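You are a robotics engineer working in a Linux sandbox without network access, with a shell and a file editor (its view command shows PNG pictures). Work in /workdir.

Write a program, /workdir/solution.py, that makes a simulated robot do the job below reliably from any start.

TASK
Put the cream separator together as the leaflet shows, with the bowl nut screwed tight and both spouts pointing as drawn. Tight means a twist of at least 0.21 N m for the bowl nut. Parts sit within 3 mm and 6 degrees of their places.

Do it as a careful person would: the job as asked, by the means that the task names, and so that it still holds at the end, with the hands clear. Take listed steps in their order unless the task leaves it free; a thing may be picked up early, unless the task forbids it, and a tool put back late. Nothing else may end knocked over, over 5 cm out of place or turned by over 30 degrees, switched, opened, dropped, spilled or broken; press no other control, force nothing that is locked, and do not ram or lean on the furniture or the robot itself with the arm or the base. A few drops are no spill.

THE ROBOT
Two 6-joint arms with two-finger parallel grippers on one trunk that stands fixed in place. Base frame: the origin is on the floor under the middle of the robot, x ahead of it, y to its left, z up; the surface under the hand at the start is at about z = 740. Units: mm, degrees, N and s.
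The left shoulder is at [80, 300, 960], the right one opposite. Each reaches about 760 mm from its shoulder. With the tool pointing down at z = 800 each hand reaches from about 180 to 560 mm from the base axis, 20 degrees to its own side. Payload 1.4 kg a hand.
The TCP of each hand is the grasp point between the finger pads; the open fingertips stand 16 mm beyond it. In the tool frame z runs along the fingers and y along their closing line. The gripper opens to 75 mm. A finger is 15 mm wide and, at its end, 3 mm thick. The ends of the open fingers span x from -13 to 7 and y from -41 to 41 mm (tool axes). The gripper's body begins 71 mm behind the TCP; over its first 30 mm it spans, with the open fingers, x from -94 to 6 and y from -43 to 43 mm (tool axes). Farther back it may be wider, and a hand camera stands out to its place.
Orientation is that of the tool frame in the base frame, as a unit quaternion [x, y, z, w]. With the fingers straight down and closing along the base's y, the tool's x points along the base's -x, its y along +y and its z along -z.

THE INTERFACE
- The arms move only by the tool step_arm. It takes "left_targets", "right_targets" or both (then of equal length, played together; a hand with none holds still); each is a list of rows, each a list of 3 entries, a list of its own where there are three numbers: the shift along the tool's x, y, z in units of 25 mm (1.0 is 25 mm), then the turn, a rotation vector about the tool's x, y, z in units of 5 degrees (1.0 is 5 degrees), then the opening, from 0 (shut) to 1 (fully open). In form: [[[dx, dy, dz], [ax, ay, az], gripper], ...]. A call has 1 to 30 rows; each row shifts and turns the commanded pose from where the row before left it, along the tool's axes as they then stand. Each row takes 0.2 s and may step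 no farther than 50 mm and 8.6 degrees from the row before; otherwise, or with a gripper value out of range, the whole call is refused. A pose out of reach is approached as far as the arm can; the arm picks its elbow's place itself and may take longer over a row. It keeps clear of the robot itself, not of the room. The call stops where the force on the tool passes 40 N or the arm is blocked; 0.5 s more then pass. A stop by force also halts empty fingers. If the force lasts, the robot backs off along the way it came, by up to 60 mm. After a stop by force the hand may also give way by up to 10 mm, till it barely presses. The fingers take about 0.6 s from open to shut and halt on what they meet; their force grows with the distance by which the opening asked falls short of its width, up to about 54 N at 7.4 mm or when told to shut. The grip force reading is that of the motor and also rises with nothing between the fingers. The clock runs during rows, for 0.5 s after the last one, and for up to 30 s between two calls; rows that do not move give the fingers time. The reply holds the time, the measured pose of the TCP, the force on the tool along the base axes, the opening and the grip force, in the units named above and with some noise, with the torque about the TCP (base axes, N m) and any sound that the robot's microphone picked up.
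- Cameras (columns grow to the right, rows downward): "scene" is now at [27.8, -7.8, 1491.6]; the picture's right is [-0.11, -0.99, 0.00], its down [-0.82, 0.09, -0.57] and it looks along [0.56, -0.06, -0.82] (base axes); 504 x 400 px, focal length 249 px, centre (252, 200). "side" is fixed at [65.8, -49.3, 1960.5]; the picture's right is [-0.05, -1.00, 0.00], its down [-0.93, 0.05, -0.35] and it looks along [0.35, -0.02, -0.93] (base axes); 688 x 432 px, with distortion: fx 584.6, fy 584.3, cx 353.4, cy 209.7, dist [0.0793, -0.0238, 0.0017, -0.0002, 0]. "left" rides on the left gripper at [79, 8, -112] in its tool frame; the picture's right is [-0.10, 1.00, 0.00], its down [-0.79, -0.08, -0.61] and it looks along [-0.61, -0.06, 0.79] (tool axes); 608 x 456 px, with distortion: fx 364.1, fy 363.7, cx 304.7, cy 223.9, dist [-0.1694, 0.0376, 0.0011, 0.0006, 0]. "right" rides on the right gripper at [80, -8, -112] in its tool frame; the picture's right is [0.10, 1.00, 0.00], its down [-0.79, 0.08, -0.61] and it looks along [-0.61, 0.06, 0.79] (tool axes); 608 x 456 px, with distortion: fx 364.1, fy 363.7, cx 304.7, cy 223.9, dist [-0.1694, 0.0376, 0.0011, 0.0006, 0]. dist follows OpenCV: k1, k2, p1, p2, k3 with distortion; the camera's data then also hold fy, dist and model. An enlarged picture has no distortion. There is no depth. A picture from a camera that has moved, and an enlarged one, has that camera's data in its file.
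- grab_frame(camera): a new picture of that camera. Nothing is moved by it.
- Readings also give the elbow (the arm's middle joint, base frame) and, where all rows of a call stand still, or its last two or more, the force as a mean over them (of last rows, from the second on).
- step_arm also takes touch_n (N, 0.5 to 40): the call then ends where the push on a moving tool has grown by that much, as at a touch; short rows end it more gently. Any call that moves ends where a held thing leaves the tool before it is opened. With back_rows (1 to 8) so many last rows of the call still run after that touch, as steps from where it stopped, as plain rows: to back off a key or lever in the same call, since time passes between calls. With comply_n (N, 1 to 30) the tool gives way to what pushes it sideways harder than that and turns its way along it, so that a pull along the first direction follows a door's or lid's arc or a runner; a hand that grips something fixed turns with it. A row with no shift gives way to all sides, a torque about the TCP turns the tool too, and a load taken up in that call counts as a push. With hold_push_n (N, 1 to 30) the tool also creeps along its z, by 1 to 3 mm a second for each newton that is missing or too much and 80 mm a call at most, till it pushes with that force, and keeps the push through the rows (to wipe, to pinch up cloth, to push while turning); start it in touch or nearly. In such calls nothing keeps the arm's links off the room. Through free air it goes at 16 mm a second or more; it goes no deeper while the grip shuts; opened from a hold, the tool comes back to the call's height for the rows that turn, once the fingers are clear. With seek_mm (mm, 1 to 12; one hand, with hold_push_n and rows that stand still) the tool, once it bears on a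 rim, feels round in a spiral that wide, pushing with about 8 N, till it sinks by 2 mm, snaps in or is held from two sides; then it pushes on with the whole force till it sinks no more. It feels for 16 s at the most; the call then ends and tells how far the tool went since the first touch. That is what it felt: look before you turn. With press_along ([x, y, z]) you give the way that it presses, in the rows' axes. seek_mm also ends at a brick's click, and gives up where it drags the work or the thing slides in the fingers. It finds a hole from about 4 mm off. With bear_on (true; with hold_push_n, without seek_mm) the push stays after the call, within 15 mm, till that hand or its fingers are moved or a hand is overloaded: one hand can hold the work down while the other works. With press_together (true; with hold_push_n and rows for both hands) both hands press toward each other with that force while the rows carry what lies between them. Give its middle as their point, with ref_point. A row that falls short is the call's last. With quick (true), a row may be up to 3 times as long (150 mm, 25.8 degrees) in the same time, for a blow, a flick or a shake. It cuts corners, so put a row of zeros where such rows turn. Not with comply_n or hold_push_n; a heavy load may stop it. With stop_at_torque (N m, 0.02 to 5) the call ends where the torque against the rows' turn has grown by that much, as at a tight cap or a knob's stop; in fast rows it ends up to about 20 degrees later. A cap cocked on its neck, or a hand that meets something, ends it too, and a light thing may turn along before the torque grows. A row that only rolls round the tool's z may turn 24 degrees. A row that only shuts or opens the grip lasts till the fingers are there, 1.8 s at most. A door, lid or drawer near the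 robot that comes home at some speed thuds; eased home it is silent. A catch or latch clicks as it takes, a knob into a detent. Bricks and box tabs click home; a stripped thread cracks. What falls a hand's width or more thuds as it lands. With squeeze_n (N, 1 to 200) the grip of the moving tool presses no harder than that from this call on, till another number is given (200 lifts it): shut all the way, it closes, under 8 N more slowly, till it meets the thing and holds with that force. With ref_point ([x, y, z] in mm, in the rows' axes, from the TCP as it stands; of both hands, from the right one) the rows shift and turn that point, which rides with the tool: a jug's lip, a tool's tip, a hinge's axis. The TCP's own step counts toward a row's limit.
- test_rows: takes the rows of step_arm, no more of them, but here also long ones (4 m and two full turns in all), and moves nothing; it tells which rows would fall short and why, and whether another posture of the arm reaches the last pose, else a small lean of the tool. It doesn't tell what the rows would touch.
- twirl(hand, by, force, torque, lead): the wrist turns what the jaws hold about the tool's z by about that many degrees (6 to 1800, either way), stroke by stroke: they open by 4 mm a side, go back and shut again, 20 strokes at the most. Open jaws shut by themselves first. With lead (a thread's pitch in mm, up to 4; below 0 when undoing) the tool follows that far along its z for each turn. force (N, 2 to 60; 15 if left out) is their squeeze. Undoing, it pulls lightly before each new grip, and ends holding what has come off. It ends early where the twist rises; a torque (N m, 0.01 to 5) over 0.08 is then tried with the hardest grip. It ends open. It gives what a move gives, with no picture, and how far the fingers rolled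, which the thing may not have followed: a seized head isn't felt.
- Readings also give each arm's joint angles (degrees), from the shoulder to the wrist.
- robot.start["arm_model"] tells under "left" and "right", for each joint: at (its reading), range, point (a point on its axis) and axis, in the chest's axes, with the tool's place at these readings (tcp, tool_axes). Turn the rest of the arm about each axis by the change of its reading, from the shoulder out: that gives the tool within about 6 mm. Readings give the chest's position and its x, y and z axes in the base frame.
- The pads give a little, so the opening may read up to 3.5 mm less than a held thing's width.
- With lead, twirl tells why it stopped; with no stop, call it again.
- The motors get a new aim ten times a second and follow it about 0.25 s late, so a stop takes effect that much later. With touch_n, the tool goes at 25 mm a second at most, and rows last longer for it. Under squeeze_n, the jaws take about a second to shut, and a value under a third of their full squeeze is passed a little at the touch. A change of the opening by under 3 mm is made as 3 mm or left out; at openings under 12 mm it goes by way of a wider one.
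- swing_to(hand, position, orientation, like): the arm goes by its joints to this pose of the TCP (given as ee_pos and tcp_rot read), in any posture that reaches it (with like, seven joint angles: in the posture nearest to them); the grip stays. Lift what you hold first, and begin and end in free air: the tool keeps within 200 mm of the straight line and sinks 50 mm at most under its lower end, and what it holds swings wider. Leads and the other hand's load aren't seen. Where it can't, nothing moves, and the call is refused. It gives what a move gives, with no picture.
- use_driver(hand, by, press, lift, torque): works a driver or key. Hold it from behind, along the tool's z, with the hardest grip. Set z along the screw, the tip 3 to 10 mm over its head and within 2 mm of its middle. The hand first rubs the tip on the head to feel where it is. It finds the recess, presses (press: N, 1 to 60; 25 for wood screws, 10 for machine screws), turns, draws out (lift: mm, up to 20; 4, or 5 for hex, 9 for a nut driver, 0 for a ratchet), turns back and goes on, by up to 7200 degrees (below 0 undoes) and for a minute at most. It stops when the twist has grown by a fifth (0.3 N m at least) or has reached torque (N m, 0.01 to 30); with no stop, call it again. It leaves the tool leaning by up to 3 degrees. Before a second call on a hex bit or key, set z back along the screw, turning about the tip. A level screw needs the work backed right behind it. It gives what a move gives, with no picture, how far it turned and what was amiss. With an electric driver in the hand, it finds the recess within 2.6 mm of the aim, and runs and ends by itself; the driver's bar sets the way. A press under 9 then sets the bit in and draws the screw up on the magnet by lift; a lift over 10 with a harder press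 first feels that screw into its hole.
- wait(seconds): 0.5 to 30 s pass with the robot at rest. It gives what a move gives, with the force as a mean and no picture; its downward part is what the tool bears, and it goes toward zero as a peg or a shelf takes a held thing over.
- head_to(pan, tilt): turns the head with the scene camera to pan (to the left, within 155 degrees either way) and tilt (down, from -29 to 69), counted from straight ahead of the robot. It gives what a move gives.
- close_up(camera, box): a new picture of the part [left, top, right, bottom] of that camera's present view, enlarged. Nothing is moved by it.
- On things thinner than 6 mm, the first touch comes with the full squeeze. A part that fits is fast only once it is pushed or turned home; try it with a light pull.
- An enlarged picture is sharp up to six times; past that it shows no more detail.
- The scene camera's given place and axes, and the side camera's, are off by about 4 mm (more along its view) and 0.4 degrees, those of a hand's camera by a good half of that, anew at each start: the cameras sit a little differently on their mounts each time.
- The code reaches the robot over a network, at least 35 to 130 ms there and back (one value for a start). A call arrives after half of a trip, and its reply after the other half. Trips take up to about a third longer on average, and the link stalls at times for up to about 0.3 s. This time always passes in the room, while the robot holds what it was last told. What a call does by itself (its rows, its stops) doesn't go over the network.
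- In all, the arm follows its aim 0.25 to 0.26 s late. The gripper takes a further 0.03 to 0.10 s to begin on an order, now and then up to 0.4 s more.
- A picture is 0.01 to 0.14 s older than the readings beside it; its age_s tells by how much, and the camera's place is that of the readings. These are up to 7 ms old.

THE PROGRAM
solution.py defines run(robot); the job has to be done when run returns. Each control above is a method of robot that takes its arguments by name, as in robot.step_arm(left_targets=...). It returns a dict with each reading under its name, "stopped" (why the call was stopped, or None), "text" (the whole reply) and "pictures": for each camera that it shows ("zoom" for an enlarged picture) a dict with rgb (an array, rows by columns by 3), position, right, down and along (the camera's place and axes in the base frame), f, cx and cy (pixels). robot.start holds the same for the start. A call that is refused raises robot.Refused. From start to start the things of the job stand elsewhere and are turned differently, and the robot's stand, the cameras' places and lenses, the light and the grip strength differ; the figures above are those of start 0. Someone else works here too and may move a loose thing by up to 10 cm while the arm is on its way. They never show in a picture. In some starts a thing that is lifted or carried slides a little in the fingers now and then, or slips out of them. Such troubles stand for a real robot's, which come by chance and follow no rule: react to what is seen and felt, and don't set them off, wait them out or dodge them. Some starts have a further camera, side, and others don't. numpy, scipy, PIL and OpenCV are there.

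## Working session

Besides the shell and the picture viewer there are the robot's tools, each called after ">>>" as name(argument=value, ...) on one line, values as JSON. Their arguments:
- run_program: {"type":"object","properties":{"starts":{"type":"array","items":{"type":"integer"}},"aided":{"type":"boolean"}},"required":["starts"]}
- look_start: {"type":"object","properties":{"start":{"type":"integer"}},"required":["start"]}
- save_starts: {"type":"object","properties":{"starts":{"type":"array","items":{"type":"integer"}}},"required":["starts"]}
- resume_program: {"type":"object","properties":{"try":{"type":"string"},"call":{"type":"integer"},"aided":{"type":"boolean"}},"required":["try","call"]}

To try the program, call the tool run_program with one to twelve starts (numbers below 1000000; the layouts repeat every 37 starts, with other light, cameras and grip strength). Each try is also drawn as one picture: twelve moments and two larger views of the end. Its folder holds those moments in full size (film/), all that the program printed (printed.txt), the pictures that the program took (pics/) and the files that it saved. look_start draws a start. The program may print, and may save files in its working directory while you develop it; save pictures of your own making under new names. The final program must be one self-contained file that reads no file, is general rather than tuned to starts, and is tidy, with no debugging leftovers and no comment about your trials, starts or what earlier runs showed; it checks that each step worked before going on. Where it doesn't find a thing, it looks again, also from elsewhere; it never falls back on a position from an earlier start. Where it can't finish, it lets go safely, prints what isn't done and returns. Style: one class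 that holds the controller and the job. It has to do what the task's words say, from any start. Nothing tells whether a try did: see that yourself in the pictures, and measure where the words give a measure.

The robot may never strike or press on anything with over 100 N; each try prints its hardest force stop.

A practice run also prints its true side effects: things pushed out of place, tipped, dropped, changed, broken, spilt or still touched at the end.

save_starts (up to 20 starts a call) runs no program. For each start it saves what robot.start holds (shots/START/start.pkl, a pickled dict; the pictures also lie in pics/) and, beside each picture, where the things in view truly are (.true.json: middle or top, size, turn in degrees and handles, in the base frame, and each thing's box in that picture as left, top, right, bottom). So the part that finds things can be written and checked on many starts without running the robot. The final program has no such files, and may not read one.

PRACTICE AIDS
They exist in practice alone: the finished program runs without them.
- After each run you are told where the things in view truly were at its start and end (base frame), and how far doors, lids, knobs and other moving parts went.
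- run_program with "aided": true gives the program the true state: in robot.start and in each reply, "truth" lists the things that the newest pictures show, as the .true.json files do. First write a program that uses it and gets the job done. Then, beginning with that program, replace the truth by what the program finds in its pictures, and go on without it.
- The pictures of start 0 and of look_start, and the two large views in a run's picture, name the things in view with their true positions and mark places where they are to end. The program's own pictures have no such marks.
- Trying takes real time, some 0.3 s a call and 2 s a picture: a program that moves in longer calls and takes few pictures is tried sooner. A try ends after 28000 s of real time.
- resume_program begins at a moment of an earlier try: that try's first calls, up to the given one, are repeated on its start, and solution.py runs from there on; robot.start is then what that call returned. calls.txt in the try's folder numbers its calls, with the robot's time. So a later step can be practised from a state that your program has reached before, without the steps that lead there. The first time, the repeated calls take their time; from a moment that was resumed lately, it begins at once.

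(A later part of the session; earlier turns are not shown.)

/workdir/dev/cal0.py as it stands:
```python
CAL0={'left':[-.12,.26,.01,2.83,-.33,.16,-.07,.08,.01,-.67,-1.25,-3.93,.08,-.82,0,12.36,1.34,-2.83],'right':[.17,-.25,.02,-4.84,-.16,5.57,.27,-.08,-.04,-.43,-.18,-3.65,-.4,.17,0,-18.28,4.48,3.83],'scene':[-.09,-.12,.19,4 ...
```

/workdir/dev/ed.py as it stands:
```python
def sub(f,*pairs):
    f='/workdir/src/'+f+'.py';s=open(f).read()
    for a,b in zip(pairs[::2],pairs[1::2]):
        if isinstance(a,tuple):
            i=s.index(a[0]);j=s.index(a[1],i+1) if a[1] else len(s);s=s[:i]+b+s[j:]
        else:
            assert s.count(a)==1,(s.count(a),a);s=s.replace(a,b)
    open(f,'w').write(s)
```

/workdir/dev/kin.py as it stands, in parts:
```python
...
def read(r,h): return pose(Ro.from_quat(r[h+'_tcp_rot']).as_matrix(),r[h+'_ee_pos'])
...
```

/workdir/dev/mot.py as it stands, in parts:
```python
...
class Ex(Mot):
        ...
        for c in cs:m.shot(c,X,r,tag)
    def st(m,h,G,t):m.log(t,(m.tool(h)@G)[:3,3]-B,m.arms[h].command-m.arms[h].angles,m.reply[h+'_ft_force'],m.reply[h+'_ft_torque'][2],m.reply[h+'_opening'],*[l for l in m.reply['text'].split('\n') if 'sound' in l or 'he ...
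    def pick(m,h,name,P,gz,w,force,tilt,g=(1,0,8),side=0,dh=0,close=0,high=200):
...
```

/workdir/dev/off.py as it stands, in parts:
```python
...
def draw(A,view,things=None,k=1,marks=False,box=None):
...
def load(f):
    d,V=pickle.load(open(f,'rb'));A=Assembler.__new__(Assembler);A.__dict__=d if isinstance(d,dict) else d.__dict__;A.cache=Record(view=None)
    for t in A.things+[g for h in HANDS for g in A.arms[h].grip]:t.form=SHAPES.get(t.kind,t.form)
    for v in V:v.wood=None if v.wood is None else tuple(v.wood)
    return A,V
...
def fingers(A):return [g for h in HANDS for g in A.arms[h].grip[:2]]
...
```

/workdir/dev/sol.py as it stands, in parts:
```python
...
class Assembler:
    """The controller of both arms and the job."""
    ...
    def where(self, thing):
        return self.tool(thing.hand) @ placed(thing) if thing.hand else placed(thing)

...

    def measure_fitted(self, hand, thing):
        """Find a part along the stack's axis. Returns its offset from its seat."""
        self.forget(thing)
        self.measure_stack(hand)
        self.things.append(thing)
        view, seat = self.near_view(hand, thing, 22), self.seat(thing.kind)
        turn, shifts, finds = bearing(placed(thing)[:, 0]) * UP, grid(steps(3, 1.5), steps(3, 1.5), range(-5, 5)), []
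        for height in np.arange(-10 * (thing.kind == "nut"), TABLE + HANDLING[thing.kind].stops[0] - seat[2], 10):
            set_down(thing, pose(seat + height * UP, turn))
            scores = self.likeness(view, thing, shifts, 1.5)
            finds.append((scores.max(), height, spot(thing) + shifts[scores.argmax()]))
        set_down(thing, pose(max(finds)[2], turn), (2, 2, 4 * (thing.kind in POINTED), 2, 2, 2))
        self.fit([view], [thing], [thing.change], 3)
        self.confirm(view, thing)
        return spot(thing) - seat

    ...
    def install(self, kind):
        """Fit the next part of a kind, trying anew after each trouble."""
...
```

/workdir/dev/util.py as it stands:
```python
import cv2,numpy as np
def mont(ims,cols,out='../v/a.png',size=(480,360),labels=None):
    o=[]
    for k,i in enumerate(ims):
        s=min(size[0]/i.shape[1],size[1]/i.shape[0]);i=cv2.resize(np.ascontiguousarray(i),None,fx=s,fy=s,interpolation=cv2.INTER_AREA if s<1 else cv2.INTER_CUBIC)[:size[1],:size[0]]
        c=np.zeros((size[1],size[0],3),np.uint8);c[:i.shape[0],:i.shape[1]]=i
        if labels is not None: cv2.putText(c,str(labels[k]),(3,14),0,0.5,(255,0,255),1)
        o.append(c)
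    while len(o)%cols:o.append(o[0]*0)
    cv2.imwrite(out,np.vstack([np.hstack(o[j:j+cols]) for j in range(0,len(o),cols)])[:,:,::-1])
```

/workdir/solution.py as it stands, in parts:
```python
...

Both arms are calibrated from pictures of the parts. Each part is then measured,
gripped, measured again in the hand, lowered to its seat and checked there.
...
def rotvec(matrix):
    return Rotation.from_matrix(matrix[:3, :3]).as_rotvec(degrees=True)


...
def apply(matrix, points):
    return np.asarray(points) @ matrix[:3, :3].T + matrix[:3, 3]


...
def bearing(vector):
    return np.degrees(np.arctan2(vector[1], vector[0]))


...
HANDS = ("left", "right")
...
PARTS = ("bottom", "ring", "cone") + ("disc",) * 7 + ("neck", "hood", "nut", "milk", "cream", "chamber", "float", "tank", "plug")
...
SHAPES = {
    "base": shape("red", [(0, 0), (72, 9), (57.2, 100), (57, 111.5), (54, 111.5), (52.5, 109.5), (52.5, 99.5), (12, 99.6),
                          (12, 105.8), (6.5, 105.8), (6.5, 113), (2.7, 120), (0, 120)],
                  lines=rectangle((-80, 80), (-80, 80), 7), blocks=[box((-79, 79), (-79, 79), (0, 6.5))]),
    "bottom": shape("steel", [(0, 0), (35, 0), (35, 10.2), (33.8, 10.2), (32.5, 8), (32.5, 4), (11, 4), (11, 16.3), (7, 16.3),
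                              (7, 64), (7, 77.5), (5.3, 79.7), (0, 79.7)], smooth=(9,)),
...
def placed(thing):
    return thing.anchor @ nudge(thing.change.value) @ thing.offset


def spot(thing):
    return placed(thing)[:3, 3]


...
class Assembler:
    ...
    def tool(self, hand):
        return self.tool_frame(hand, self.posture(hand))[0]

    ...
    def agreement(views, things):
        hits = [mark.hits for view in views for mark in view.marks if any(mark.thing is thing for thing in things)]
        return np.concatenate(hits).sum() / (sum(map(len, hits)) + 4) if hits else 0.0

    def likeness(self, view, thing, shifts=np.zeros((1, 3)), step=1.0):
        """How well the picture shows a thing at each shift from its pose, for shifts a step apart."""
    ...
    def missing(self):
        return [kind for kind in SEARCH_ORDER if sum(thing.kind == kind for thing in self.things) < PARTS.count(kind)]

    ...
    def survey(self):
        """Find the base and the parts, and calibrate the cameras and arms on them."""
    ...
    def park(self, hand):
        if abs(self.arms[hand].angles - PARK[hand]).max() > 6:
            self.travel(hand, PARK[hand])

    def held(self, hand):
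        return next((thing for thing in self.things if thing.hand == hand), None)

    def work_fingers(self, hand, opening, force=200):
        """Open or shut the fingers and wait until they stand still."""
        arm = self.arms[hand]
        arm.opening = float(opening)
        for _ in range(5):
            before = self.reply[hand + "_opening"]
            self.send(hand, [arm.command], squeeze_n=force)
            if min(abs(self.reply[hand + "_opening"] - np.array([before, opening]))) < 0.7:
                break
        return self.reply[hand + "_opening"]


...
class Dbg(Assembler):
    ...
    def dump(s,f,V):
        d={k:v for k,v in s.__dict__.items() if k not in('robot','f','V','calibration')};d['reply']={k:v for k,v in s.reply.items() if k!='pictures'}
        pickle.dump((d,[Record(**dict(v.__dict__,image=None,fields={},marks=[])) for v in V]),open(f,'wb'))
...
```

View /workdir/start0/pics/000_scene.png

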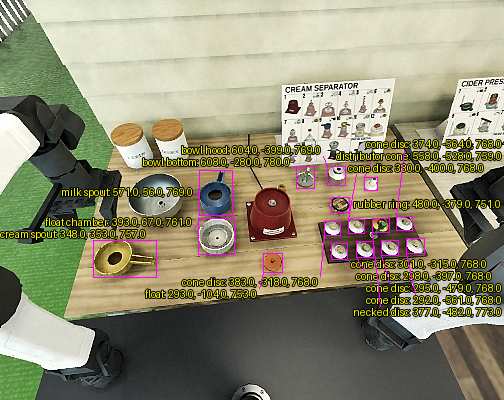

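```bash
cd /workdir && ls runs/017_start1 runs/017_start1/pics | head -40; head -30 runs/017_start1/calls.txt | cut -c1-200; df -h /workdir | tail -1; du -sh runs; cat dev/e8.py
```

```text
runs/017_start1:
cal.pkl
calls.txt
film
film.png
log.txt
pics
printed.txt
solution.py

runs/017_start1/pics:
000_left.json
000_left.png
000_right.json
000_right.png
000_scene.json
000_scene.png
000_side.json
000_side.png
005_scene.json
005_scene.png
006_zoom.json
006_zoom.png
007_zoom.json
007_zoom.png
008_zoom.json
008_zoom.png
009_zoom.json
009_zoom.png
010_zoom.json
010_zoom.png
011_zoom.json
011_zoom.png
012_zoom.json
012_zoom.png
013_zoom.json
013_zoom.png
016_left.json
016_left.png
018_left.json
1 4.8 s step_arm
2 8.1 s step_arm
3 9.2 s head_to
4 9.3 s grab_frame
5 9.3 s close_up
6 9.4 s close_up
7 9.4 s close_up
8 9.5 s close_up
9 9.5 s close_up
10 9.6 s close_up
11 9.6 s close_up
12 9.7 s close_up
13 21.0 s step_arm
14 21.0 s grab_frame
15 24.6 s step_arm
16 24.6 s grab_frame
17 27.3 s step_arm
18 27.4 s grab_frame
19 32.7 s step_arm
20 32.8 s grab_frame
21 39.8 s step_arm
22 39.8 s grab_frame
23 46.8 s step_arm
24 47.8 s step_arm
25 47.8 s grab_frame
26 53.3 s step_arm
27 53.3 s grab_frame
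28 58.2 s step_arm
29 58.2 s grab_frame
30 60.8 s step_arm
/dev/vda        252G  3.0G   79G   4% /
1.1G	runs
def run(robot):
    m=Ex(robot);h='right';arm=m.arms[h]
    m.jmove('left',slanted(B+[-30,110,210],-72,42))
    G=m.pick(h,'bottom',(608,-280,740),32,40,200,35);at=m.place(h,'bottom',G,125,[113,105.5],cs=[],dh=27);m.leave(h,'bottom',40)
    G=m.pick(h,'ring',(480,-379,749),2,16,10,25,g=(2,0,12),side=28.8,dh=-46);m.place(h,'ring',G,195,[135,122],cs=[]);m.leave(h,'ring',14)
    G=m.pick(h,'hood',(604,-399,740),53,55,30,35,g=(2,0,9));m.place(h,'hood',G,192,[125,114],cs=[]);m.leave(h,'hood',55,up=30)
    g=(3,0,11);G=m.pick(h,'nut',(579,-182.2,740),7,50,14,38,g=g,high=230,dh=45);m.place(h,'nut',G,192,[184],dh=55,cs=[])
    hd=bearing(B-SHOULDER[h]);z=185
    def at(u):return hold(B+(z+7+(u-55)/180)*UP,hd+u,38,g)
    def st(t):m.st(h,G,'%s %.1f'%(t,wrap(bearing(m.tool(h)[:3,2])-hd)));return m.reply[h+'_ft_torque'][2]
    def sweep(a,b,n,**k):
        As=np.array([m.solve(h,at(u)) for u in np.linspace(a,b,n)]);As[0]=arm.angles;return m.follow(h,As,**k)
    def back():
        m.grip(h,48,200)
        while m.reply[h+'_opening']<44:m.grip(h,48)
        sweep(wrap(bearing(m.tool(h)[:3,2])-hd),55,16);m.settle(h,at(55),g,1.2,4)
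    for k in range(26):
        m.grip(h,0,14);sweep(55,-55,16);tq=st(k);z=max(173.3,z-.6);back()
        if k%6==0 or k>17:m.shot('left',B+180*UP,30,'%d'%k)
        if tq>.18:break
    m.grip(h,0,30);st('gripped');c=arm.command.copy()
    for u in range(2,24,2):
        A=m.solve(h,at(55-u))-m.solve(h,at(55));m.send(h,[c+A])
        if st('tight %d'%u)>.7:break
    m.views('tight',B+180*UP,30);m.send(h,[arm.angles]);m.leave(h,'nut',46,180,30)
    m.jmove('left',slanted(B+[-30,200,260],-52,42));m.jmove(h,slanted(B+[-70,-130,270],45,42))
    h='left'
    for name,P,gz,side,dh,zin,zs in[('milk',(539.2,64.2,740),53,54.3,0,200,[125,112,106,103]),('cream',(354.1,386.1,740),28,54.3,0,205,[170,160,156]),('chamber',(393,67,740),32,54.3,0,205,[190,185,182]),('float',(293,-104,740),21,0,0,240,[205,197,193]),('tank',(545.4,262,740),74,86,0,245,[228,222,218]),('plug',(337.4,-439.6,762),76,0,-35,320,[262,245,238,234])]:
        h='left' if side else 'right';o=OTHER[h]
        if name=='float':m.jmove('left',slanted(B+[-60,170,300],-62,45))
        if name=='tank':m.jmove(o,slanted(B+[-80,-150,300],45,42))
        if name=='plug':m.jmove(o,slanted(B+[-90,190,350],-62,45))
        G=m.pick(h,name,P,gz,22 if side else 36,200 if side else 20,{'tank':55,'float':25,'plug':42}.get(name,45),g=(1,0,7) if side else (2,0,10),side=side,dh=dh,high=240 if name!='plug' else 305)
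        m.place(h,name,G,zin,zs,cs=[o,h,'scene'],r=110 if side else 70,dh=0);m.leave(h,name,18 if side else 34,zs[-1]+20,110,o,up=40);m.shot('scene',B+(zs[-1]+20)*UP,110,name+' seated')
```

```bash
cd /workdir/dev && cat > dbg.py <<'EOF'


import pickle,time,traceback,glob,io,os,weakref
np.set_printoptions(precision=1,suppress=True,linewidth=200)
class Pic(np.ndarray):pass
class Prox:
    def __init__(s,r,n=0):s.r=r;s.n=n;s.start=r.start;s.Refused=r.Refused
    def __getattr__(s,k):
        def f(**a):
            try:o=getattr(s.r,k)(**a)
            finally:s.n+=1
            for c,l in o.get('pictures',{}).items():l['n']=s.n+1;l['cam']=c
            return o
        return f
class Pk(pickle.Pickler):
    def persistent_id(s,o):
        if isinstance(o,np.ndarray) and o.dtype==np.uint8 and o.ndim==3:return ('rgb',o.shape)
        if isinstance(o,Record) and hasattr(o,'hulls'):return ('form',[k for k in SHAPES if SHAPES[k] is o][0])
class Up(pickle.Unpickler):
    def persistent_load(s,p):return np.broadcast_to(np.uint8(0),p[1]) if p[0]=='rgb' else SHAPES[p[1]]
def snaps(d):
    f=open(d+'/snap.pkl','rb');o=[]
    while True:
        try:o.append(pickle.load(f))
        except Exception:return o
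def thaw(A,b):
    d=Up(io.BytesIO(b)).load();A.__dict__.update(d[0]);A.cache=Record(view=None);return d[1]
def fmt(x):
    if isinstance(x,Record):
        if hasattr(x,'kind'):return x.kind
        if hasattr(x,'tilt'):return '%s t%d s%d h%d turn%.0f c%.1f%s%s'%(x.hand[0],x.tilt,x.side,x.heading,x.turn,x.cost,' cr'*x.cramped,' relay'*(not x.fitting))
        if hasattr(x,'lens'):return 'pic%s'%x.lens.get('n')
    if isinstance(x,np.ndarray) and x.shape==(4,4):return str(x[:3,3])
    if isinstance(x,float):return '%.2f'%x
    return str(x)
class Dbg(Assembler):
    def __init__(s,robot,n=0):
        s.f=open('log.txt','w');s.sf=open('snap.pkl','wb');s.depth=0;super().__init__(Prox(robot,n))
    def log(s,*a):print('#%d %.0fs'%(s.robot.n,s.reply['time_s'])+' '*s.depth,*map(fmt,a),file=s.f,flush=True)
    def snap(s,tag,*extra):
        d={k:v for k,v in s.__dict__.items() if k not in('robot','f','sf','cache','depth')};b=io.BytesIO();Pk(b).dump((d,extra));pickle.dump((s.robot.n,tag,b.getvalue()),s.sf);s.sf.flush()
    def rel(s,t):
        w=s.where(t);return '%s lean %s'%(w[:3,3]-spot(s.base),np.degrees(w[:2,2]))
    def ft(s,h):return 'F%s T%s o%.1f'%(np.array(s.reply[h+'_ft_force']),s.reply[h+'_ft_torque'],s.reply[h+'_opening'])
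    def close_view(s,*a):
        v=super().close_view(*a);s.snap('view',v);return v
    def confirm(s,v,t):
        s.log('  like',t,v,'%.2f agree %.2f'%(s.likeness(v,t)[0],s.agreement([v],[t])),t.change.value);s.snap('fit',Record(**dict(v.__dict__,marks=[])),t);return super().confirm(v,t)
    def measure_stack(s,h):
        a=s.tool(h);r=super().measure_stack(h);v=s.cache.view
        s.log('  stack',v,(s.tool(h)-a)[:3,3],'agree %.2f'%s.agreement([v],s.stack));s.snap('fit',Record(**dict(v.__dict__,marks=[])),None);return r
    def settle(s,h,g,p,*a,**k):
        n=s.robot.n
        try:return super().settle(h,g,p,*a,**k)
        finally:s.log('  settle',s.robot.n-n,apply(g,p)-apply(s.tool(h),p),rotvec(g@inv(s.tool(h))))
    def trace(s,h,tools,**k):
        try:return super().trace(h,tools,**k)
        finally:
            if s.inside in('lower','tighten'):s.log('  at',s.rel(s.held(h)) if s.held(h) else '%.1f'%bearing(s.tool(h)[:,1]),s.ft(h))
    inside=None
def spy(name):
    def f(s,*a,**k):
        if name=='install':s.snap('install',*a)
        quiet=name in('work_fingers','sweep','plan','measure_fitted')
        if not quiet:s.log(name,*a)
        s.depth+=1;o=s.inside;s.inside=name;r='EXC'
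        try:r=getattr(Assembler,name)(s,*a,**k);return r
        except Exception as e:
            if not hasattr(e,'seen'):e.seen=1;s.log('!!',name,repr(e)[:200])
            raise
        finally:
            s.depth-=1;s.inside=o
            if quiet:s.log(name,*a,'->',r,*([s.ft(a[0])] if name=='sweep' else []))
            elif r is not None and not isinstance(r,str):s.log(name,'->',r)
    setattr(Dbg,name,f)
for n in 'install pick put align lower let_go accept screw_down tighten search recover work_fingers sweep plan measure_fitted'.split():
    if hasattr(Assembler,n):spy(n)
def resume(robot,d,n):
    A=Dbg(robot,n);thaw(A,[b for m,t,b in snaps('/workdir/runs/'+d) if m==n][-1]);return A
EOF
cat > r2.py <<'EOF'
def run(robot):
    A=resume(robot,*RES) if RES else Dbg(robot)
    try:
        if not RES:A.survey();A.log('missing',A.missing(),spot(A.base),bearing(placed(A.base)[:,0]))
        for k in PARTS[len(A.stack)-1:UPTO]:A.install(k)
        for h in HANDS:A.park(h)
    except Exception:A.log(traceback.format_exc())
    A.snap('end');print('fitted',len(A.stack)-1)
EOF
cat > mk.sh <<'EOF'
cd /workdir/dev; (cat ../src/[a-z]_*.py dbg.py; echo "RES=None;UPTO=99"; echo "$2"; cat $1) > ../solution.py; python -m pyflakes ../solution.py 2>/dev/null | head
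EOF
python - <<'EOF'
from ed import sub
sub('f_find',"        self.calibration = views\n","")
EOF
sh mk.sh r2.py "UPTO=4"; cat build.sh; python -c "
import sys;sys.path.insert(0,'/workdir');import solution"
```

```text
cat /workdir/src/[a-z]_*.py > /workdir/dev/sol.py
```

>>> run_program(starts=[0,1,3], aided=true)

```text
start 0: the program ran to its end; ended at 297 s after 202 calls; force stops 0; side effects: none; picture: runs/018_start0/film.png
truly, at the start (base frame, mm): bowl bottom middle [608.0, -280.0, 780.0], turned 97.0 degrees; rubber ring middle [480.0, -379.0, 751.0], turned -68.0 degrees; distributor cone middle [558.0, -528.0, 759.0], turned 40.0 degrees; cone disc middle [301.0, -315.0, 768.0], turned -92.0 degrees; cone disc middle [298.0, -397.0, 768.0], turned -92.0 degrees; cone disc middle [295.0, -479.0, 768.0], turned -92.0 degrees; cone disc middle [292.0, -561.0, 768.0], turned -92.0 degrees; cone disc middle [383.0, -318.0, 768.0], turned -92.0 degrees; cone disc middle [380.0, -400.0, 768.0], turned -92.0 degrees; cone disc middle [374.0, -564.0, 768.0], turned -92.0 degrees; necked disc middle [377.0, -482.0, 773.0], turned -92.0 degrees; bowl hood middle [604.0, -399.0, 769.0], turned -117.0 degrees; milk spout middle [571.0, 56.0, 769.0], turned -14.0 degrees; cream spout middle [348.0, 353.0, 757.0], turned -100.0 degrees; float chamber middle [393.0, 67.0, 761.0], turned -179.0 degrees; float middle [293.0, -104.0, 753.0], turned -144.0 degrees
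truly, at the end (base frame, mm): bowl bottom middle [450.0, -120.0, 886.0], turned 147.0 degrees; rubber ring middle [451.0, -121.0, 853.0], turned 18.0 degrees; distributor cone middle [450.0, -120.0, 882.0], turned 90.0 degrees; cone disc middle [301.0, -315.0, 768.0], turned -92.0 degrees; cone disc middle [298.0, -397.0, 768.0], turned -92.0 degrees; cone disc middle [295.0, -479.0, 768.0], turned -92.0 degrees; cone disc middle [292.0, -561.0, 768.0], turned -92.0 degrees; cone disc middle [450.0, -120.0, 869.0], turned -72.0 degrees; cone disc middle [380.0, -400.0, 768.0], turned -92.0 degrees; cone disc middle [374.0, -564.0, 768.0], turned -92.0 degrees; necked disc middle [377.0, -482.0, 773.0], turned -92.0 degrees; bowl hood middle [604.0, -399.0, 769.0], turned -117.0 degrees; milk spout middle [571.0, 56.0, 769.0], turned -14.0 degrees; cream spout middle [348.0, 353.0, 757.0], turned -100.0 degrees; float chamber middle [393.0, 67.0, 761.0], turned -179.0 degrees; float middle [293.0, -104.0, 753.0], turned -144.0 degrees
fitted 4

start 1: the program ran to its end; ended at 258 s after 165 calls; force stops 0; side effects: sep feeder is still touched; picture: runs/018_start1/film.png
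truly, at the start (base frame, mm): bowl bottom middle [500.0, -180.0, 780.0], turned -82.0 degrees; rubber ring middle [552.0, -318.0, 751.0], turned -103.0 degrees; distributor cone middle [652.0, -285.0, 759.0], turned 166.0 degrees; cone disc middle [330.0, -217.0, 768.0], turned -90.0 degrees; cone disc middle [330.0, -299.0, 768.0], turned -90.0 degrees; cone disc middle [330.0, -381.0, 768.0], turned -90.0 degrees; cone disc middle [329.0, -463.0, 768.0], turned -90.0 degrees; cone disc middle [412.0, -218.0, 768.0], turned -90.0 degrees; cone disc middle [412.0, -300.0, 768.0], turned -90.0 degrees; cone disc middle [411.0, -464.0, 768.0], turned -90.0 degrees; necked disc middle [412.0, -382.0, 773.0], turned -90.0 degrees; bowl hood middle [704.0, -66.0, 769.0], turned -152.0 degrees; milk spout middle [666.0, 166.0, 769.0], turned -36.0 degrees; cream spout middle [357.0, 379.0, 757.0], turned -86.0 degrees; float chamber middle [340.0, 194.0, 761.0], turned -113.0 degrees; float middle [486.0, 190.0, 753.0], turned -26.0 degrees
truly, at the end (base frame, mm): bowl bottom middle [500.0, -20.0, 886.0], turned -89.0 degrees; rubber ring middle [501.0, -20.0, 853.0], turned -128.0 degrees; distributor cone middle [497.0, -20.0, 969.0], turned -165.0 degrees; cone disc middle [330.0, -217.0, 768.0], turned -90.0 degrees; cone disc middle [330.0, -299.0, 768.0], turned -90.0 degrees; cone disc middle [330.0, -381.0, 768.0], turned -90.0 degrees; cone disc middle [329.0, -463.0, 768.0], turned -90.0 degrees; cone disc middle [412.0, -218.0, 768.0], turned -90.0 degrees; cone disc middle [412.0, -300.0, 768.0], turned -90.0 degrees; cone disc middle [411.0, -464.0, 768.0], turned -90.0 degrees; necked disc middle [412.0, -382.0, 773.0], turned -90.0 degrees; bowl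 hood middle [704.0, -66.0, 769.0], turned -152.0 degrees; milk spout middle [666.0, 166.0, 769.0], turned -36.0 degrees; cream spout middle [357.0, 379.0, 757.0], turned -86.0 degrees; float chamber middle [340.0, 194.0, 761.0], turned -113.0 degrees; float middle [486.0, 190.0, 753.0], turned -26.0 degrees
fitted 2

start 3: the program ran to its end; ended at 464 s after 315 calls; force stops 0; side effects: none; picture: runs/018_start3/film.png
truly, at the start (base frame, mm): bowl bottom middle [646.0, -151.0, 780.0], turned -159.0 degrees; rubber ring middle [501.0, -327.0, 751.0], turned -57.0 degrees; distributor cone middle [585.0, -440.0, 759.0], turned -64.0 degrees; cone disc middle [303.0, -276.0, 768.0], turned -89.0 degrees; cone disc middle [305.0, -358.0, 768.0], turned -89.0 degrees; cone disc middle [307.0, -440.0, 768.0], turned -89.0 degrees; cone disc middle [310.0, -522.0, 768.0], turned -89.0 degrees; cone disc middle [385.0, -274.0, 768.0], turned -89.0 degrees; cone disc middle [387.0, -356.0, 768.0], turned -89.0 degrees; cone disc middle [391.0, -520.0, 768.0], turned -89.0 degrees; necked disc middle [389.0, -438.0, 773.0], turned -89.0 degrees; bowl hood middle [610.0, -287.0, 769.0], turned 143.0 degrees; milk spout middle [564.0, 72.0, 769.0], turned 161.0 degrees; cream spout middle [315.0, 352.0, 757.0], turned 70.0 degrees; float chamber middle [348.0, 65.0, 761.0], turned -95.0 degrees; float middle [344.0, -46.0, 753.0], turned -100.0 degrees
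truly, at the end (base frame, mm): bowl bottom middle [500.0, -120.0, 886.0], turned -147.0 degrees; rubber ring middle [500.0, -120.0, 853.0], turned 19.0 degrees; distributor cone middle [500.0, -121.0, 882.0], turned -104.0 degrees; cone disc middle [303.0, -276.0, 768.0], turned -89.0 degrees; cone disc middle [305.0, -358.0, 768.0], turned -89.0 degrees; cone disc middle [307.0, -440.0, 768.0], turned -89.0 degrees; cone disc middle [310.0, -522.0, 768.0], turned -89.0 degrees; cone disc middle [385.0, -274.0, 768.0], turned -89.0 degrees; cone disc middle [387.0, -356.0, 768.0], turned -89.0 degrees; cone disc middle [500.0, -121.0, 869.0], turned -37.0 degrees; necked disc middle [389.0, -438.0, 773.0], turned -89.0 degrees; bowl hood middle [610.0, -287.0, 769.0], turned 143.0 degrees; milk spout middle [564.0, 72.0, 769.0], turned 161.0 degrees; cream spout middle [315.0, 352.0, 757.0], turned 70.0 degrees; float chamber middle [348.0, 65.0, 761.0], turned -95.0 degrees; float middle [344.0, -46.0, 753.0], turned -100.0 degrees
fitted 4
```

```bash
cd /workdir/runs; cat 018_start0/log.txt | cut -c1-150
```

```text
#59 125s missing [] [ 454.7 -115.1  740. ] -0.09
#59 125s install bottom
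#59 125s  plan bottom -> r t25 s0 h10 turn50 c0.4
#59 125s  pick bottom r t25 s0 h10 turn50 c0.4
#61 136s     like bottom pic62 0.45 agree 0.82 [-0.  -0.   0.  -1.7 -0.2  0.5]
#65 140s     settle 3 [ 0.3 -1.   0.7] [ 0.1 -0.4 -0.1]
#66 141s     settle 0 [-0.2 -0.3 -0.9] [-0.   0.  -0.1]
#68 143s   work_fingers right 0 200 -> 13.00
#70 145s     like bottom pic71 0.45 agree 0.86 [ 0.1  0.4 -0.1  1.2  0.1 -1.9]
#70 145s  put bottom r t25 s0 h10 turn50 c0.4
#71 149s   align bottom [ 454.7 -115.1  866. ]
#72 149s      like bottom pic73 0.51 agree 0.83 [ 0.   0.3 -0.   1.3  0.2 -1.9]
#73 149s      stack pic74 [-0.2 -0.2  0.2] agree 0.70
#82 157s      settle 8 [ 0.2 -0.2 -0.6] [-0.   0.1 -0.2]
#82 157s   lower bottom [ 454.7 -115.1  845.7]
#83 158s      at [ -0.3   0.9 106.8] lean [ 0.3 -0.2] F[ 0.  -0.4 -0.7] T[-0.06, 0.01, -0.05] o13.0
#84 159s   lower -> True
#84 159s   let_go bottom
#85 160s    work_fingers right 42 -> 41.80
#87 163s   accept right bottom
#88 163s       stack pic89 [ 0.1  0.2 -0. ] agree 0.55
#89 163s       like bottom pic90 0.58 agree 0.83 [-0.2  0.1 -0.   0.2  0.1 -0.1]
#89 163s    measure_fitted right bottom -> [0.  0.3 0.9]
#89 163s install ring
#89 163s  plan ring -> r t25 s1 h-65 turn85 c7.2 cr
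#89 163s  pick ring r t25 s1 h-65 turn85 c7.2 cr
#91 175s     like ring pic92 0.78 agree 0.92 [ 0.   0.  -0.   0.4 -1.  -0.1]
#96 179s     settle 4 [0.9 0.8 0.3] [0.2 0.  0.5]
#98 181s     settle 1 [-0.4 -0.4  1.1] [-0.1  0.2  0.2]
#100 184s   work_fingers right 0 10 -> 5.00
#102 186s     like ring pic103 0.62 agree 0.90 [ 0.1  0.2 -0.2 -0.8  0.6 -0.6]
#102 186s  put ring r t25 s1 h-65 turn85 c7.2 cr
#103 191s   align ring [ 454.7 -115.1  932. ]
#104 191s      like ring pic105 0.53 agree 0.84 [ 0.2  0.2 -0.2 -0.7  0.6 -0.6]
#105 191s      stack pic106 [ 0.3 -0.9  0.4] agree 0.81
#111 196s      settle 5 [0.2 0.1 0.5] [ 0.1 -0.1 -0.4]
#112 199s   align ring [ 454.7 -115.1  868. ]
#113 199s      like ring pic114 0.44 agree 0.86 [ 0.2  0.1 -0.3 -0.8  0.6 -0.6]
#114 199s      stack pic115 [-0.5  0.8 -0.8] agree 0.73
#119 203s      settle 5 [ 0.1 -0.7 -0.3] [-0.1  0.  -0.3]
#119 203s   lower ring [ 454.7 -115.1  860.5]
#120 204s      at [  1.1   0.1 123.2] lean [-0.5 -0.3] F[1.  0.2 0.6] T[0.01, 0.06, 0.03] o5.0
#121 205s   lower -> True
#121 205s   let_go ring
#122 206s    work_fingers right 14 -> 14.00
#124 209s   accept right ring
#125 209s       stack pic126 [ 0.8 -1.8  0.3] agree 0.69
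#126 209s       like ring pic127 0.62 agree 0.90 [ 0.1  0.4 -0.   0.8 -1.7 -1.5]
#126 209s    measure_fitted right ring -> [ 0.3 -0.9 -0.5]
#126 209s install cone
#126 209s  plan cone -> r t20 s0 h-20 turn50 c0.3
#126 209s  pick cone r t20 s0 h-20 turn50 c0.3
#128 215s     like cone pic129 0.55 agree 0.72 [-0.  -0.  -0.  -2.3  0.8  1.1]
#128 215s   !! pick RuntimeError('it has been moved')
#128 215s  recover cone
#129 215s   work_fingers right 45 -> 45.00
#130 217s  plan cone -> r t20 s0 h-20 turn50 c0.3
#130 217s  pick cone r t20 s0 h-20 turn50 c0.3
#132 218s     like cone pic133 0.60 agree 0.78 [ 0.   0.  -0.  -1.3  0.1  1. ]
#136 222s     settle 3 [ 0.6  0.2 -0.2] [-0.1  0.1 -0.1]
#142 228s     settle 5 [ 0.2 -0.1 -0.1] [ 0.2  0.2 -0.1]
#144 231s   work_fingers right 0 25 -> 20.20
#146 232s     like cone pic147 0.60 agree 0.79 [-0.   0.2 -0.   1.1 -0.  -2.1]
#146 232s  put cone r t20 s0 h-20 turn50 c0.3
#147 238s   align cone [ 454.7 -115.1  928. ]
#148 238s      like cone pic149 0.55 agree 0.77 [-0.1  0.2  0.   1.1  0.  -2.2]
#149 238s      stack pic150 [-0.1 -1.5  0. ] agree 0.54
#158 246s      settle 8 [ 0.2 -0.3  0.2] [ 0.2 -0.2  0.1]
#158 246s   lower cone [ 454.7 -115.1  862.3]
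#159 250s      at [ -0.6  -0.9 123.7] lean [-0.   0.2] F[ 0.2 -0.6  1.9] T[-0.04, 0.08, -0.03] o20.2
#160 250s   lower -> True
#160 250s   let_go cone
#161 251s    work_fingers right 45 -> 45.40
#163 254s   accept right cone
#164 254s       stack pic165 [-0.7  2.2  0.2] agree 0.53
#165 254s       like cone pic166 0.61 agree 0.71 [ 0.   0.  -0.   0.6 -0.3 -1. ]
#165 254s    measure_fitted right cone -> [-0.9  0.3  2. ]
#165 254s install disc
#165 254s  plan disc -> r t20 s0 h0 turn20 c3.2
#165 254s  pick disc r t20 s0 h0 turn20 c3.2
#167 258s     like disc pic168 0.70 agree 0.97 [-0.   0.  -0.  -0.2  0.9  0.2]
#171 262s     settle 3 [ 0.3 -1.   0.4] [-0.1 -0.  -0.2]
#173 265s     settle 1 [0.1 0.2 0. ] [0.2 0.  0. ]
#175 268s   work_fingers right 0 10 -> 51.50
#177 269s     like disc pic178 0.65 agree 0.97 [ 0.1  2.  -0.1 -0.8  0.1 -0.2]
#177 269s  put disc r t20 s0 h0 turn20 c3.2
#178 273s   align disc [ 454.7 -115.1  928. ]
#179 273s      like disc pic180 0.59 agree 0.97 [-0.   2.   0.  -0.8  0.1 -0.3]
#180 273s      stack pic181 [ 0.4 -1.5 -0.1] agree 0.54
#185 278s      settle 4 [-0.2 -0.2 -0.2] [0.  0.  0.1]
#186 279s   align disc [ 454.7 -115.1  898. ]
#187 279s      like disc pic188 0.62 agree 0.95 [-0.1  1.9  0.  -0.9  0.1 -0.2]
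#188 279s      stack pic189 [-0.2  0.8 -0.4] agree 0.60
#194 284s      settle 5 [-0.4  0.3 -0.5] [-0.1 -0.1 -0.2]
#194 284s   lower disc [ 454.7 -115.1  868.8]
#195 286s      at [  1.3   0.  129.5] lean [-0.  -0.1] F[-0.9 -0.5  0.4] T[0.01, 0.02, 0.01] o51.5
#196 287s   lower -> True
#196 287s   let_go disc
#197 288s    work_fingers right 66 -> 66.60
#199 291s   accept right disc
#200 291s       stack pic201 [ 0.2 -0.6  0.4] agree 0.55
#201 291s       like disc pic202 0.77 agree 0.93 [-0.2  0.2  0.  -0.   0.1 -0.4]
#201 291s    measure_fitted right disc -> [-0.   0.1 -0.4]
```

```bash
cd /workdir/runs; tail -32 018_start1/log.txt | cut -c1-170; grep -n '!!\|install\|recover\|search\|plan' 018_start3/log.txt | cut -c1-170
```

```text
#161 252s  put cone r t25 s0 h0 turn30 c0.4
#162 257s   align cone [494.1 -14.7 928. ]
#163 257s      like cone pic164 0.22 agree 0.38 [-0.7 -3.1  0.3  5.2 -0.   1.8]
#164 257s      stack pic165 [ 0.3 -0.1  0.1] agree 0.57
#164 257s    !! align RuntimeError('a pose is out of reach')
#164 257s  recover cone
#165 258s  put cone r t25 s0 h0 turn30 c0.4
#165 258s   !! put RuntimeError('a pose is out of reach')
#165 258s  recover cone
#165 258s   !! recover RuntimeError('a pose is out of reach')
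#165 258s  recover cone
#165 258s   !! recover RuntimeError('a pose is out of reach')
#165 258s  recover cone
#165 258s   !! recover RuntimeError('a pose is out of reach')
#165 258s  recover cone
#165 258s   !! recover RuntimeError('a pose is out of reach')
#165 258s  recover cone
#165 258s   !! recover RuntimeError('a pose is out of reach')
#165 258s  recover cone
#165 258s   !! recover RuntimeError('a pose is out of reach')
#165 258s  !! install RuntimeError('cone: a pose is out of reach')
#165 258s Traceback (most recent call last):
  File "solution.py", line 1501, in run
    for k in PARTS[len(A.stack)-1:UPTO]:A.install(k)
                                        ~~~~~~~~~^^^
  File "solution.py", line 1482, in f
    try:r=getattr(Assembler,name)(s,*a,**k);return r
          ~~~~~~~~~~~~~~~~~~~~~~~^^^^^^^^^^
  File "solution.py", line 1408, in install
    raise Trouble(f"{kind}: {trouble or 'it does not sit in its place'}")
RuntimeError: cone: a pose is out of reach

2:#61 142s install bottom
3:#61 142s  plan bottom -> r t30 s0 h30 turn20 c0.7
26:#94 186s install ring
27:#94 186s  plan ring -> r t25 s1 h-50 turn70 c7.5
52:#130 229s install cone
53:#130 229s  plan cone -> r t20 s0 h-20 turn40 c0.3
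74:#161 269s  plan cone -> r t20 s0 h20 turn0 c1.1
81:#171 280s   !! pick RuntimeError('the hand is held back')
82:#171 280s  recover cone
84:#173 282s  plan cone -> r t25 s0 h50 turn-30 c1.3
108:#199 312s  plan cone -> r t25 s0 h80 turn-60 c1.9
136:#233 356s  plan cone -> l t45 s0 h-50 turn10 c2.6
150:#260 392s    !! align RuntimeError('the hand is held back')
151:#260 392s  recover cone
167:#283 415s install disc
168:#283 415s  plan disc -> r t20 s0 h-30 turn50 c2.5
```

```bash
cd /workdir/runs; sed -n '/install cone/,/!! align/p' 018_start1/log.txt | cut -c1-150;  sed -n '52,166p' 018_start3/log.txt | grep -v 'settle\|work_f\|let_go\|accept' | cut -c1-150
```

```text
#146 233s install cone
#146 233s  plan cone -> r t25 s0 h0 turn30 c0.4
#146 233s  pick cone r t25 s0 h0 turn30 c0.4
#148 238s     like cone pic149 0.63 agree 0.76 [-0.   0.   0.   0.2 -0.1  0.2]
#150 241s     settle 1 [0.7 0.2 1.8] [-0.  -0.3  0.3]
#157 247s     settle 6 [0.2 0.6 1.2] [0.2 0.  0.2]
#159 250s   work_fingers right 0 25 -> 19.80
#161 252s     like cone pic162 0.55 agree 0.79 [-0.1  0.1  0.  -0.6  0.1 -0.6]
#161 252s  put cone r t25 s0 h0 turn30 c0.4
#162 257s   align cone [494.1 -14.7 928. ]
#163 257s      like cone pic164 0.22 agree 0.38 [-0.7 -3.1  0.3  5.2 -0.   1.8]
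#164 257s      stack pic165 [ 0.3 -0.1  0.1] agree 0.57
#164 257s    !! align RuntimeError('a pose is out of reach')
#130 229s install cone
#130 229s  plan cone -> r t20 s0 h-20 turn40 c0.3
#130 229s  pick cone r t20 s0 h-20 turn40 c0.3
#132 234s     like cone pic133 0.61 agree 0.70 [-0.   0.   0.  -0.5 -0.4  0.2]
#148 251s     like cone pic149 0.58 agree 0.81 [-0.1  0.3  0.  -0.5  0.1 -0.8]
#148 251s  put cone r t20 s0 h-20 turn40 c0.3
#149 256s   align cone [ 502.2 -117.   928. ]
#150 256s      like cone pic151 0.57 agree 0.68 [-0.   0.3  0.  -0.4  0.  -1. ]
#151 256s      stack pic152 [ 1.2 -1.3  0.8] agree 0.64
#154 260s   lower cone [ 502.2 -117.   862.3]
#155 264s      at [ -0.6  -0.3 123.8] lean [0.1 0. ] F[-0.6 -1.  -0.2] T[-0.02, 0.01, -0.02] o19.9
#156 264s   lower -> True
#160 269s       stack pic161 [-0.3  0.3 -0.2] agree 0.51
#161 269s       like cone pic162 0.64 agree 0.75 [-0.5 -0.  -0.  -1.7  0.5  2.1]
#161 269s    measure_fitted right cone -> [-1.6 -0.7  3.1]
#161 269s  plan cone -> r t20 s0 h20 turn0 c1.1
#161 269s  pick cone r t20 s0 h20 turn0 c1.1
#163 271s      stack pic164 [ 1.2 -1.2  0.9] agree 0.49
#164 271s      like cone pic165 0.63 agree 0.74 [-0.5 -0.   0.  -1.6  0.4  1.7]
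#164 271s   measure_fitted right cone -> [-1.5 -0.7  2.7]
#171 280s   !! pick RuntimeError('the hand is held back')
#171 280s  recover cone
#173 282s  plan cone -> r t25 s0 h50 turn-30 c1.3
#173 282s  pick cone r t25 s0 h50 turn-30 c1.3
#175 286s      stack pic176 [-0.   1.2  0.5] agree 0.56
#176 286s      like cone pic177 0.61 agree 0.69 [-0.2 -0.1 -0.  -0.2 -0.2  0.2]
#176 286s   measure_fitted right cone -> [-1.5 -1.7  3.2]
#184 296s     like cone pic185 0.39 agree 0.57 [-0.5  0.   0.2 -1.1  0.1  2. ]
#184 296s  put cone r t25 s0 h50 turn-30 c1.3
#185 298s   align cone [ 502.2 -117.   928. ]
#186 298s      like cone pic187 0.48 agree 0.74 [-0.6  0.1  0.3 -1.1 -0.   2.1]
#187 298s      stack pic188 [ 0.8 -1.1  0.5] agree 0.64
#191 302s   lower cone [ 502.2 -117.   862.3]
#192 306s      at [  0.2   0.7 124. ] lean [-0.1 -0. ] F[-2.5 -1.9  1.5] T[-0.01, -0.01, -0.04] o19.9
#193 307s      at [  0.3   0.9 123.6] lean [-0.1 -0. ] F[-1.5 -0.4  5.5] T[-0.09, 0.05, 0.0] o19.9
#194 308s   lower -> True
#198 312s       stack pic199 [-0.2 -0.6 -0.4] agree 0.48
#199 312s       like cone pic200 0.67 agree 0.78 [-0.4 -0.1 -0.  -0.9 -0.3  0.7]
#199 312s    measure_fitted right cone -> [-0.8 -0.5  2.7]
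#199 312s  plan cone -> r t25 s0 h80 turn-60 c1.9
#199 312s  pick cone r t25 s0 h80 turn-60 c1.9
#201 316s      stack pic202 [ 0.5 -0.5  0.5] agree 0.48
#202 316s      like cone pic203 0.58 agree 0.71 [-0.4 -0.3  0.   0.5  0.1 -0.3]
#202 316s   measure_fitted right cone -> [ 0.5 -1.3  2.7]
#215 331s     like cone pic216 0.57 agree 0.74 [-0.3 -0.2  0.1  0.2  0.1  0.5]
#215 331s  put cone r t25 s0 h80 turn-60 c1.9
#216 334s   align cone [ 502.2 -117.   928. ]
#217 334s      like cone pic218 0.55 agree 0.78 [-0.4  0.2  0.2  0.2  0.   0.2]
#218 334s      stack pic219 [0.4 0.7 0.5] agree 0.59
#221 337s   lower cone [ 502.2 -117.   862.3]
#222 341s      at [  0.2   0.8 124.5] lean [0.1 0.1] F[-0.2 -0.5  5.2] T[-0.05, 0.01, 0.03] o19.9
#223 342s      at [  0.3   0.9 124.4] lean [0.1 0. ] F[0.3 0.5 6.6] T[-0.05, 0.07, 0.01] o19.9
#224 344s      at [  0.2   1.3 124.6] lean [-0.4 -0.2] F[-0.4  0.5  4.8] T[-0.05, 0.11, 0.0] o19.9
#225 346s      at [ -0.5   2.4 124.6] lean [-0.7 -0.4] F[0.8 0.  4.8] T[0.0, 0.08, 0.02] o19.9
#226 349s      at [ -0.5   2.8 124.5] lean [-0.9 -0.2] F[0.7 0.7 5.3] T[-0.06, 0.16, 0.0] o19.9
#227 351s      at [ -0.2   2.7 124.3] lean [-0.9 -0.1] F[-0.2 -0.1  6. ] T[-0.02, 0.18, 0.04] o19.9
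#228 352s   lower -> True
#232 356s       stack pic233 [-0.1 -1.4 -0.8] agree 0.46
#233 356s       like cone pic234 0.66 agree 0.78 [-0.1 -0.4 -0.  -0.5 -1.7  2.1]
#233 356s    measure_fitted right cone -> [-1.6 -0.7  3.1]
#233 356s  plan cone -> l t45 s0 h-50 turn10 c2.6
#233 356s  pick cone l t45 s0 h-50 turn10 c2.6
#237 370s      stack pic238 [0.7 1.  0.2] agree 0.41
#238 370s      like cone pic239 0.54 agree 0.72 [ 0.1 -0.9  0.  -0.6 -0.1  0.1]
#238 370s   measure_fitted left cone -> [-0.4  0.4  1.1]
#249 383s     like cone pic250 0.31 agree 0.64 [-0.1  0.1  0.1  0.1  0.1  0.7]
#249 383s  put cone l t45 s0 h-50 turn10 c2.6
#250 385s   align cone [ 502.2 -117.   928. ]
#251 385s      like cone pic252 0.33 agree 0.63 [-0.1  1.1  0.1 -0.6 -0.   1.6]
#252 385s      stack pic253 [-1.8 -1.8 -0.6] agree 0.74
#260 392s    !! align RuntimeError('the hand is held back')
#260 392s  recover cone
#261 394s  put cone l t45 s0 h-50 turn10 c2.6
#262 395s   align cone [ 502.2 -117.   928. ]
#263 395s      like cone pic264 0.35 agree 0.65 [ 0.3 -0.2 -0.3 -0.2  0.3  1.2]
#264 395s      stack pic265 [0.1 0.2 0.6] agree 0.59
#275 405s   lower cone [ 502.2 -117.   862.3]
#276 409s      at [ -0.4  -0.6 127.2] lean [-0.3  0.5] F[-0.6  0.   1.6] T[0.01, 0.04, -0.06] o20.2
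#277 410s      at [ -0.1  -0.8 122.1] lean [-0.2  0.4] F[-0.8  0.9  0.1] T[-0.03, 0.0, -0.03] o20.2
#278 410s   lower -> True
#282 415s       stack pic283 [2.3 2.1 0.4] agree 0.41
#283 415s       like cone pic284 0.54 agree 0.73 [ 0.2 -1.3 -0.  -1.6  0.4  1.4]
#283 415s    measure_fitted left cone -> [ 0.6 -0.2  1.4]
```

```bash
cd /workdir/dev; cat > build.sh <<'EOF'
cat /workdir/src/[a-z]_*.py /workdir/dev/dbg.py > /workdir/dev/sol.py
EOF
cat >> off.py <<'EOF'
_S={}
def RD(d):return '/workdir/runs/%03d_start%d'%d if isinstance(d,tuple) else '/workdir/runs/'+d
def pic(d,l):
    f=glob.glob(RD(d)+'/pics/%03d_%s.png'%(l['n'],l['cam']))+glob.glob(RD(d)+'/pics/%03d_%s.jpg'%(l['n'],l['cam']))
    l['rgb']=cv2.imread(f[0])[:,:,::-1].copy()
def at(d,n,tag='fit'):
    "state at picture n"
    if d not in _S:_S[d]=snaps(RD(d))
    A=Assembler.__new__(Assembler);x=thaw(A,[b for m,t,b in _S[d] if m==n-(tag in('fit','view')) and t==tag][-1])
    if tag in('fit','view'):pic(d,x[0].lens)
    return (A,*x)
def show(L,cols=2,size=(608,456),allthings=False):
    ims=[]
    for d,n in L:
        A,v,t=at(d,n);ims.append(draw(A,v,A.things+fingers(A) if allthings else [t] if t else A.stack))
    mont(ims,cols,size=size,labels=[str(x) for x in L])
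EOF
python - <<'EOF'
from off import *
show([((18,1),164),((18,0),166),((18,3),162),((18,0),150)])
EOF
```

```text
Traceback (most recent call last):
  File "<stdin>", line 2, in <module>
  File "/workdir/dev/off.py", line 69, in show
    A,v,t=at(d,n);ims.append(draw(A,v,A.things+fingers(A) if allthings else [t] if t else A.stack))
          ~~^^^^^
  File "/workdir/dev/off.py", line 64, in at
    if tag in('fit','view'):pic(d,x[0].lens)
                            ~~~^^^^^^^^^^^^^
  File "/workdir/dev/off.py", line 59, in pic
    l['rgb']=cv2.imread(f[0])[:,:,::-1].copy()
                        ~^^^
IndexError: list index out of range
```

View /workdir/v/a.png

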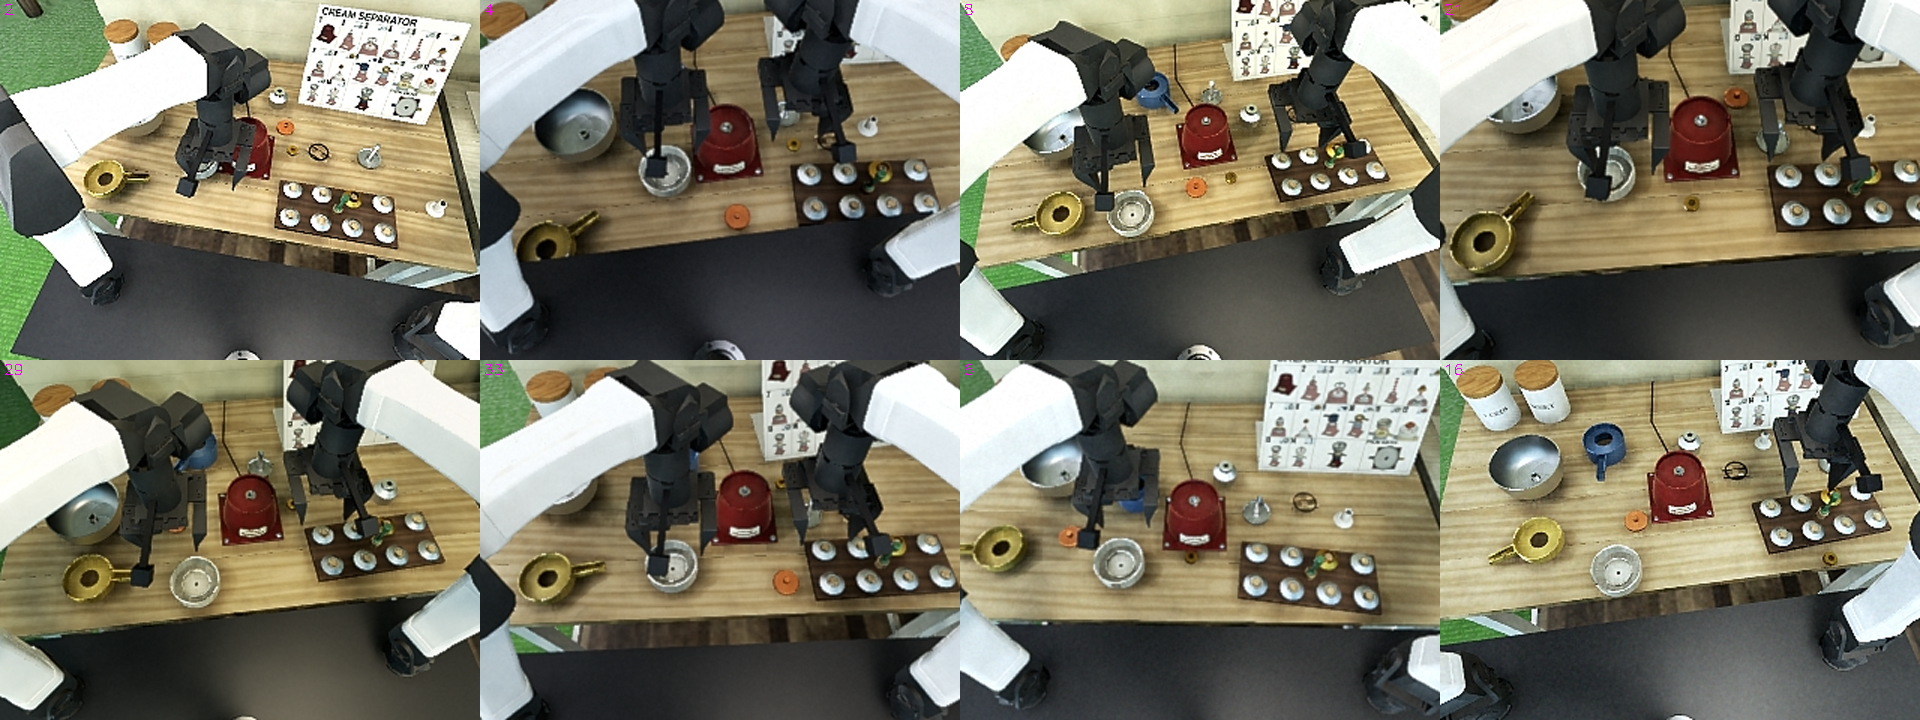

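```bash
cd /workdir/runs; ls 018_start1/pics | grep -v json | tr '\n' ' '; echo; ls 018_start3/pics | grep -v json | wc -l; sed -n '158,166p' 018_start1/calls.txt
```

```text
000_left.png 000_right.png 000_scene.png 000_side.png 005_scene.png 006_zoom.png 007_zoom.png 008_zoom.png 009_zoom.png 010_zoom.png 011_zoom.png 012_zoom.png 013_zoom.png 016_left.png 018_left.png 021_left.png 024_left.png 027_left.png 031_left.png 034_left.png 036_left.png 039_left.png 041_left.png 044_left.png 049_right.png 051_right.png 054_right.png 057_right.png 059_right.png 062_right.png 064_right.png 067_right.png 069_right.png 073_right.png 076_right.png 080_zoom.png 091_zoom.png 093_zoom.png 094_zoom.png 121_zoom.png 122_zoom.png 124_zoom.png 139_zoom.png 147_zoom.png 150_zoom.png 151_zoom.png 157_zoom.png 158_zoom.png 171_zoom.png 172_zoom.png 174_zoom.png 188_zoom.png 191_zoom.png 192_zoom.png 
88
158 249.2 s step_arm
159 249.9 s step_arm
160 251.6 s step_arm
161 251.7 s close_up
162 256.6 s step_arm
163 256.7 s close_up
164 256.8 s close_up
165 258.1 s step_arm
```

```bash
cd /workdir/dev; cat ../runs/018_start1/pics/191_zoom.json; python - <<'EOF'
s=open('off.py').read()
a=s.index("def pic(d,l)");b=s.index("def at(d")
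s=s[:a]+'''_J={}
def pic(d,l):
    import json
    if d not in _J:_J[d]=[(f,json.load(open(f))) for f in sorted(glob.glob(RD(d)+'/pics/*.json')) if 'true' not in f]
    e,f=min((abs(j['f']-l['f'])+abs(j['cx']-l['cx'])+abs(j['cy']-l['cy'])+norm(np.array(j['position'])-l['position']),f) for f,j in _J[d])
    assert e<1,e
    l['rgb']=cv2.imread(f[:-4]+'png')[:,:,::-1].copy()
'''+s[b:]
open('off.py','w').write(s)
EOF
python - <<'EOF'
from off import *
show([((18,1),164),((18,0),166),((18,3),162),((18,0),150)])
EOF
```

```text
{"position": [395.5, -79.3, 1044.5], "right": [-0.5487, 0.8336, -0.0632], "down": [0.3461, 0.2954, 0.8905], "along": [0.7609, 0.4668, -0.4506], "f": 717.7, "cx": 294.8, "cy": 322.5, "age_s": 0.037}
```

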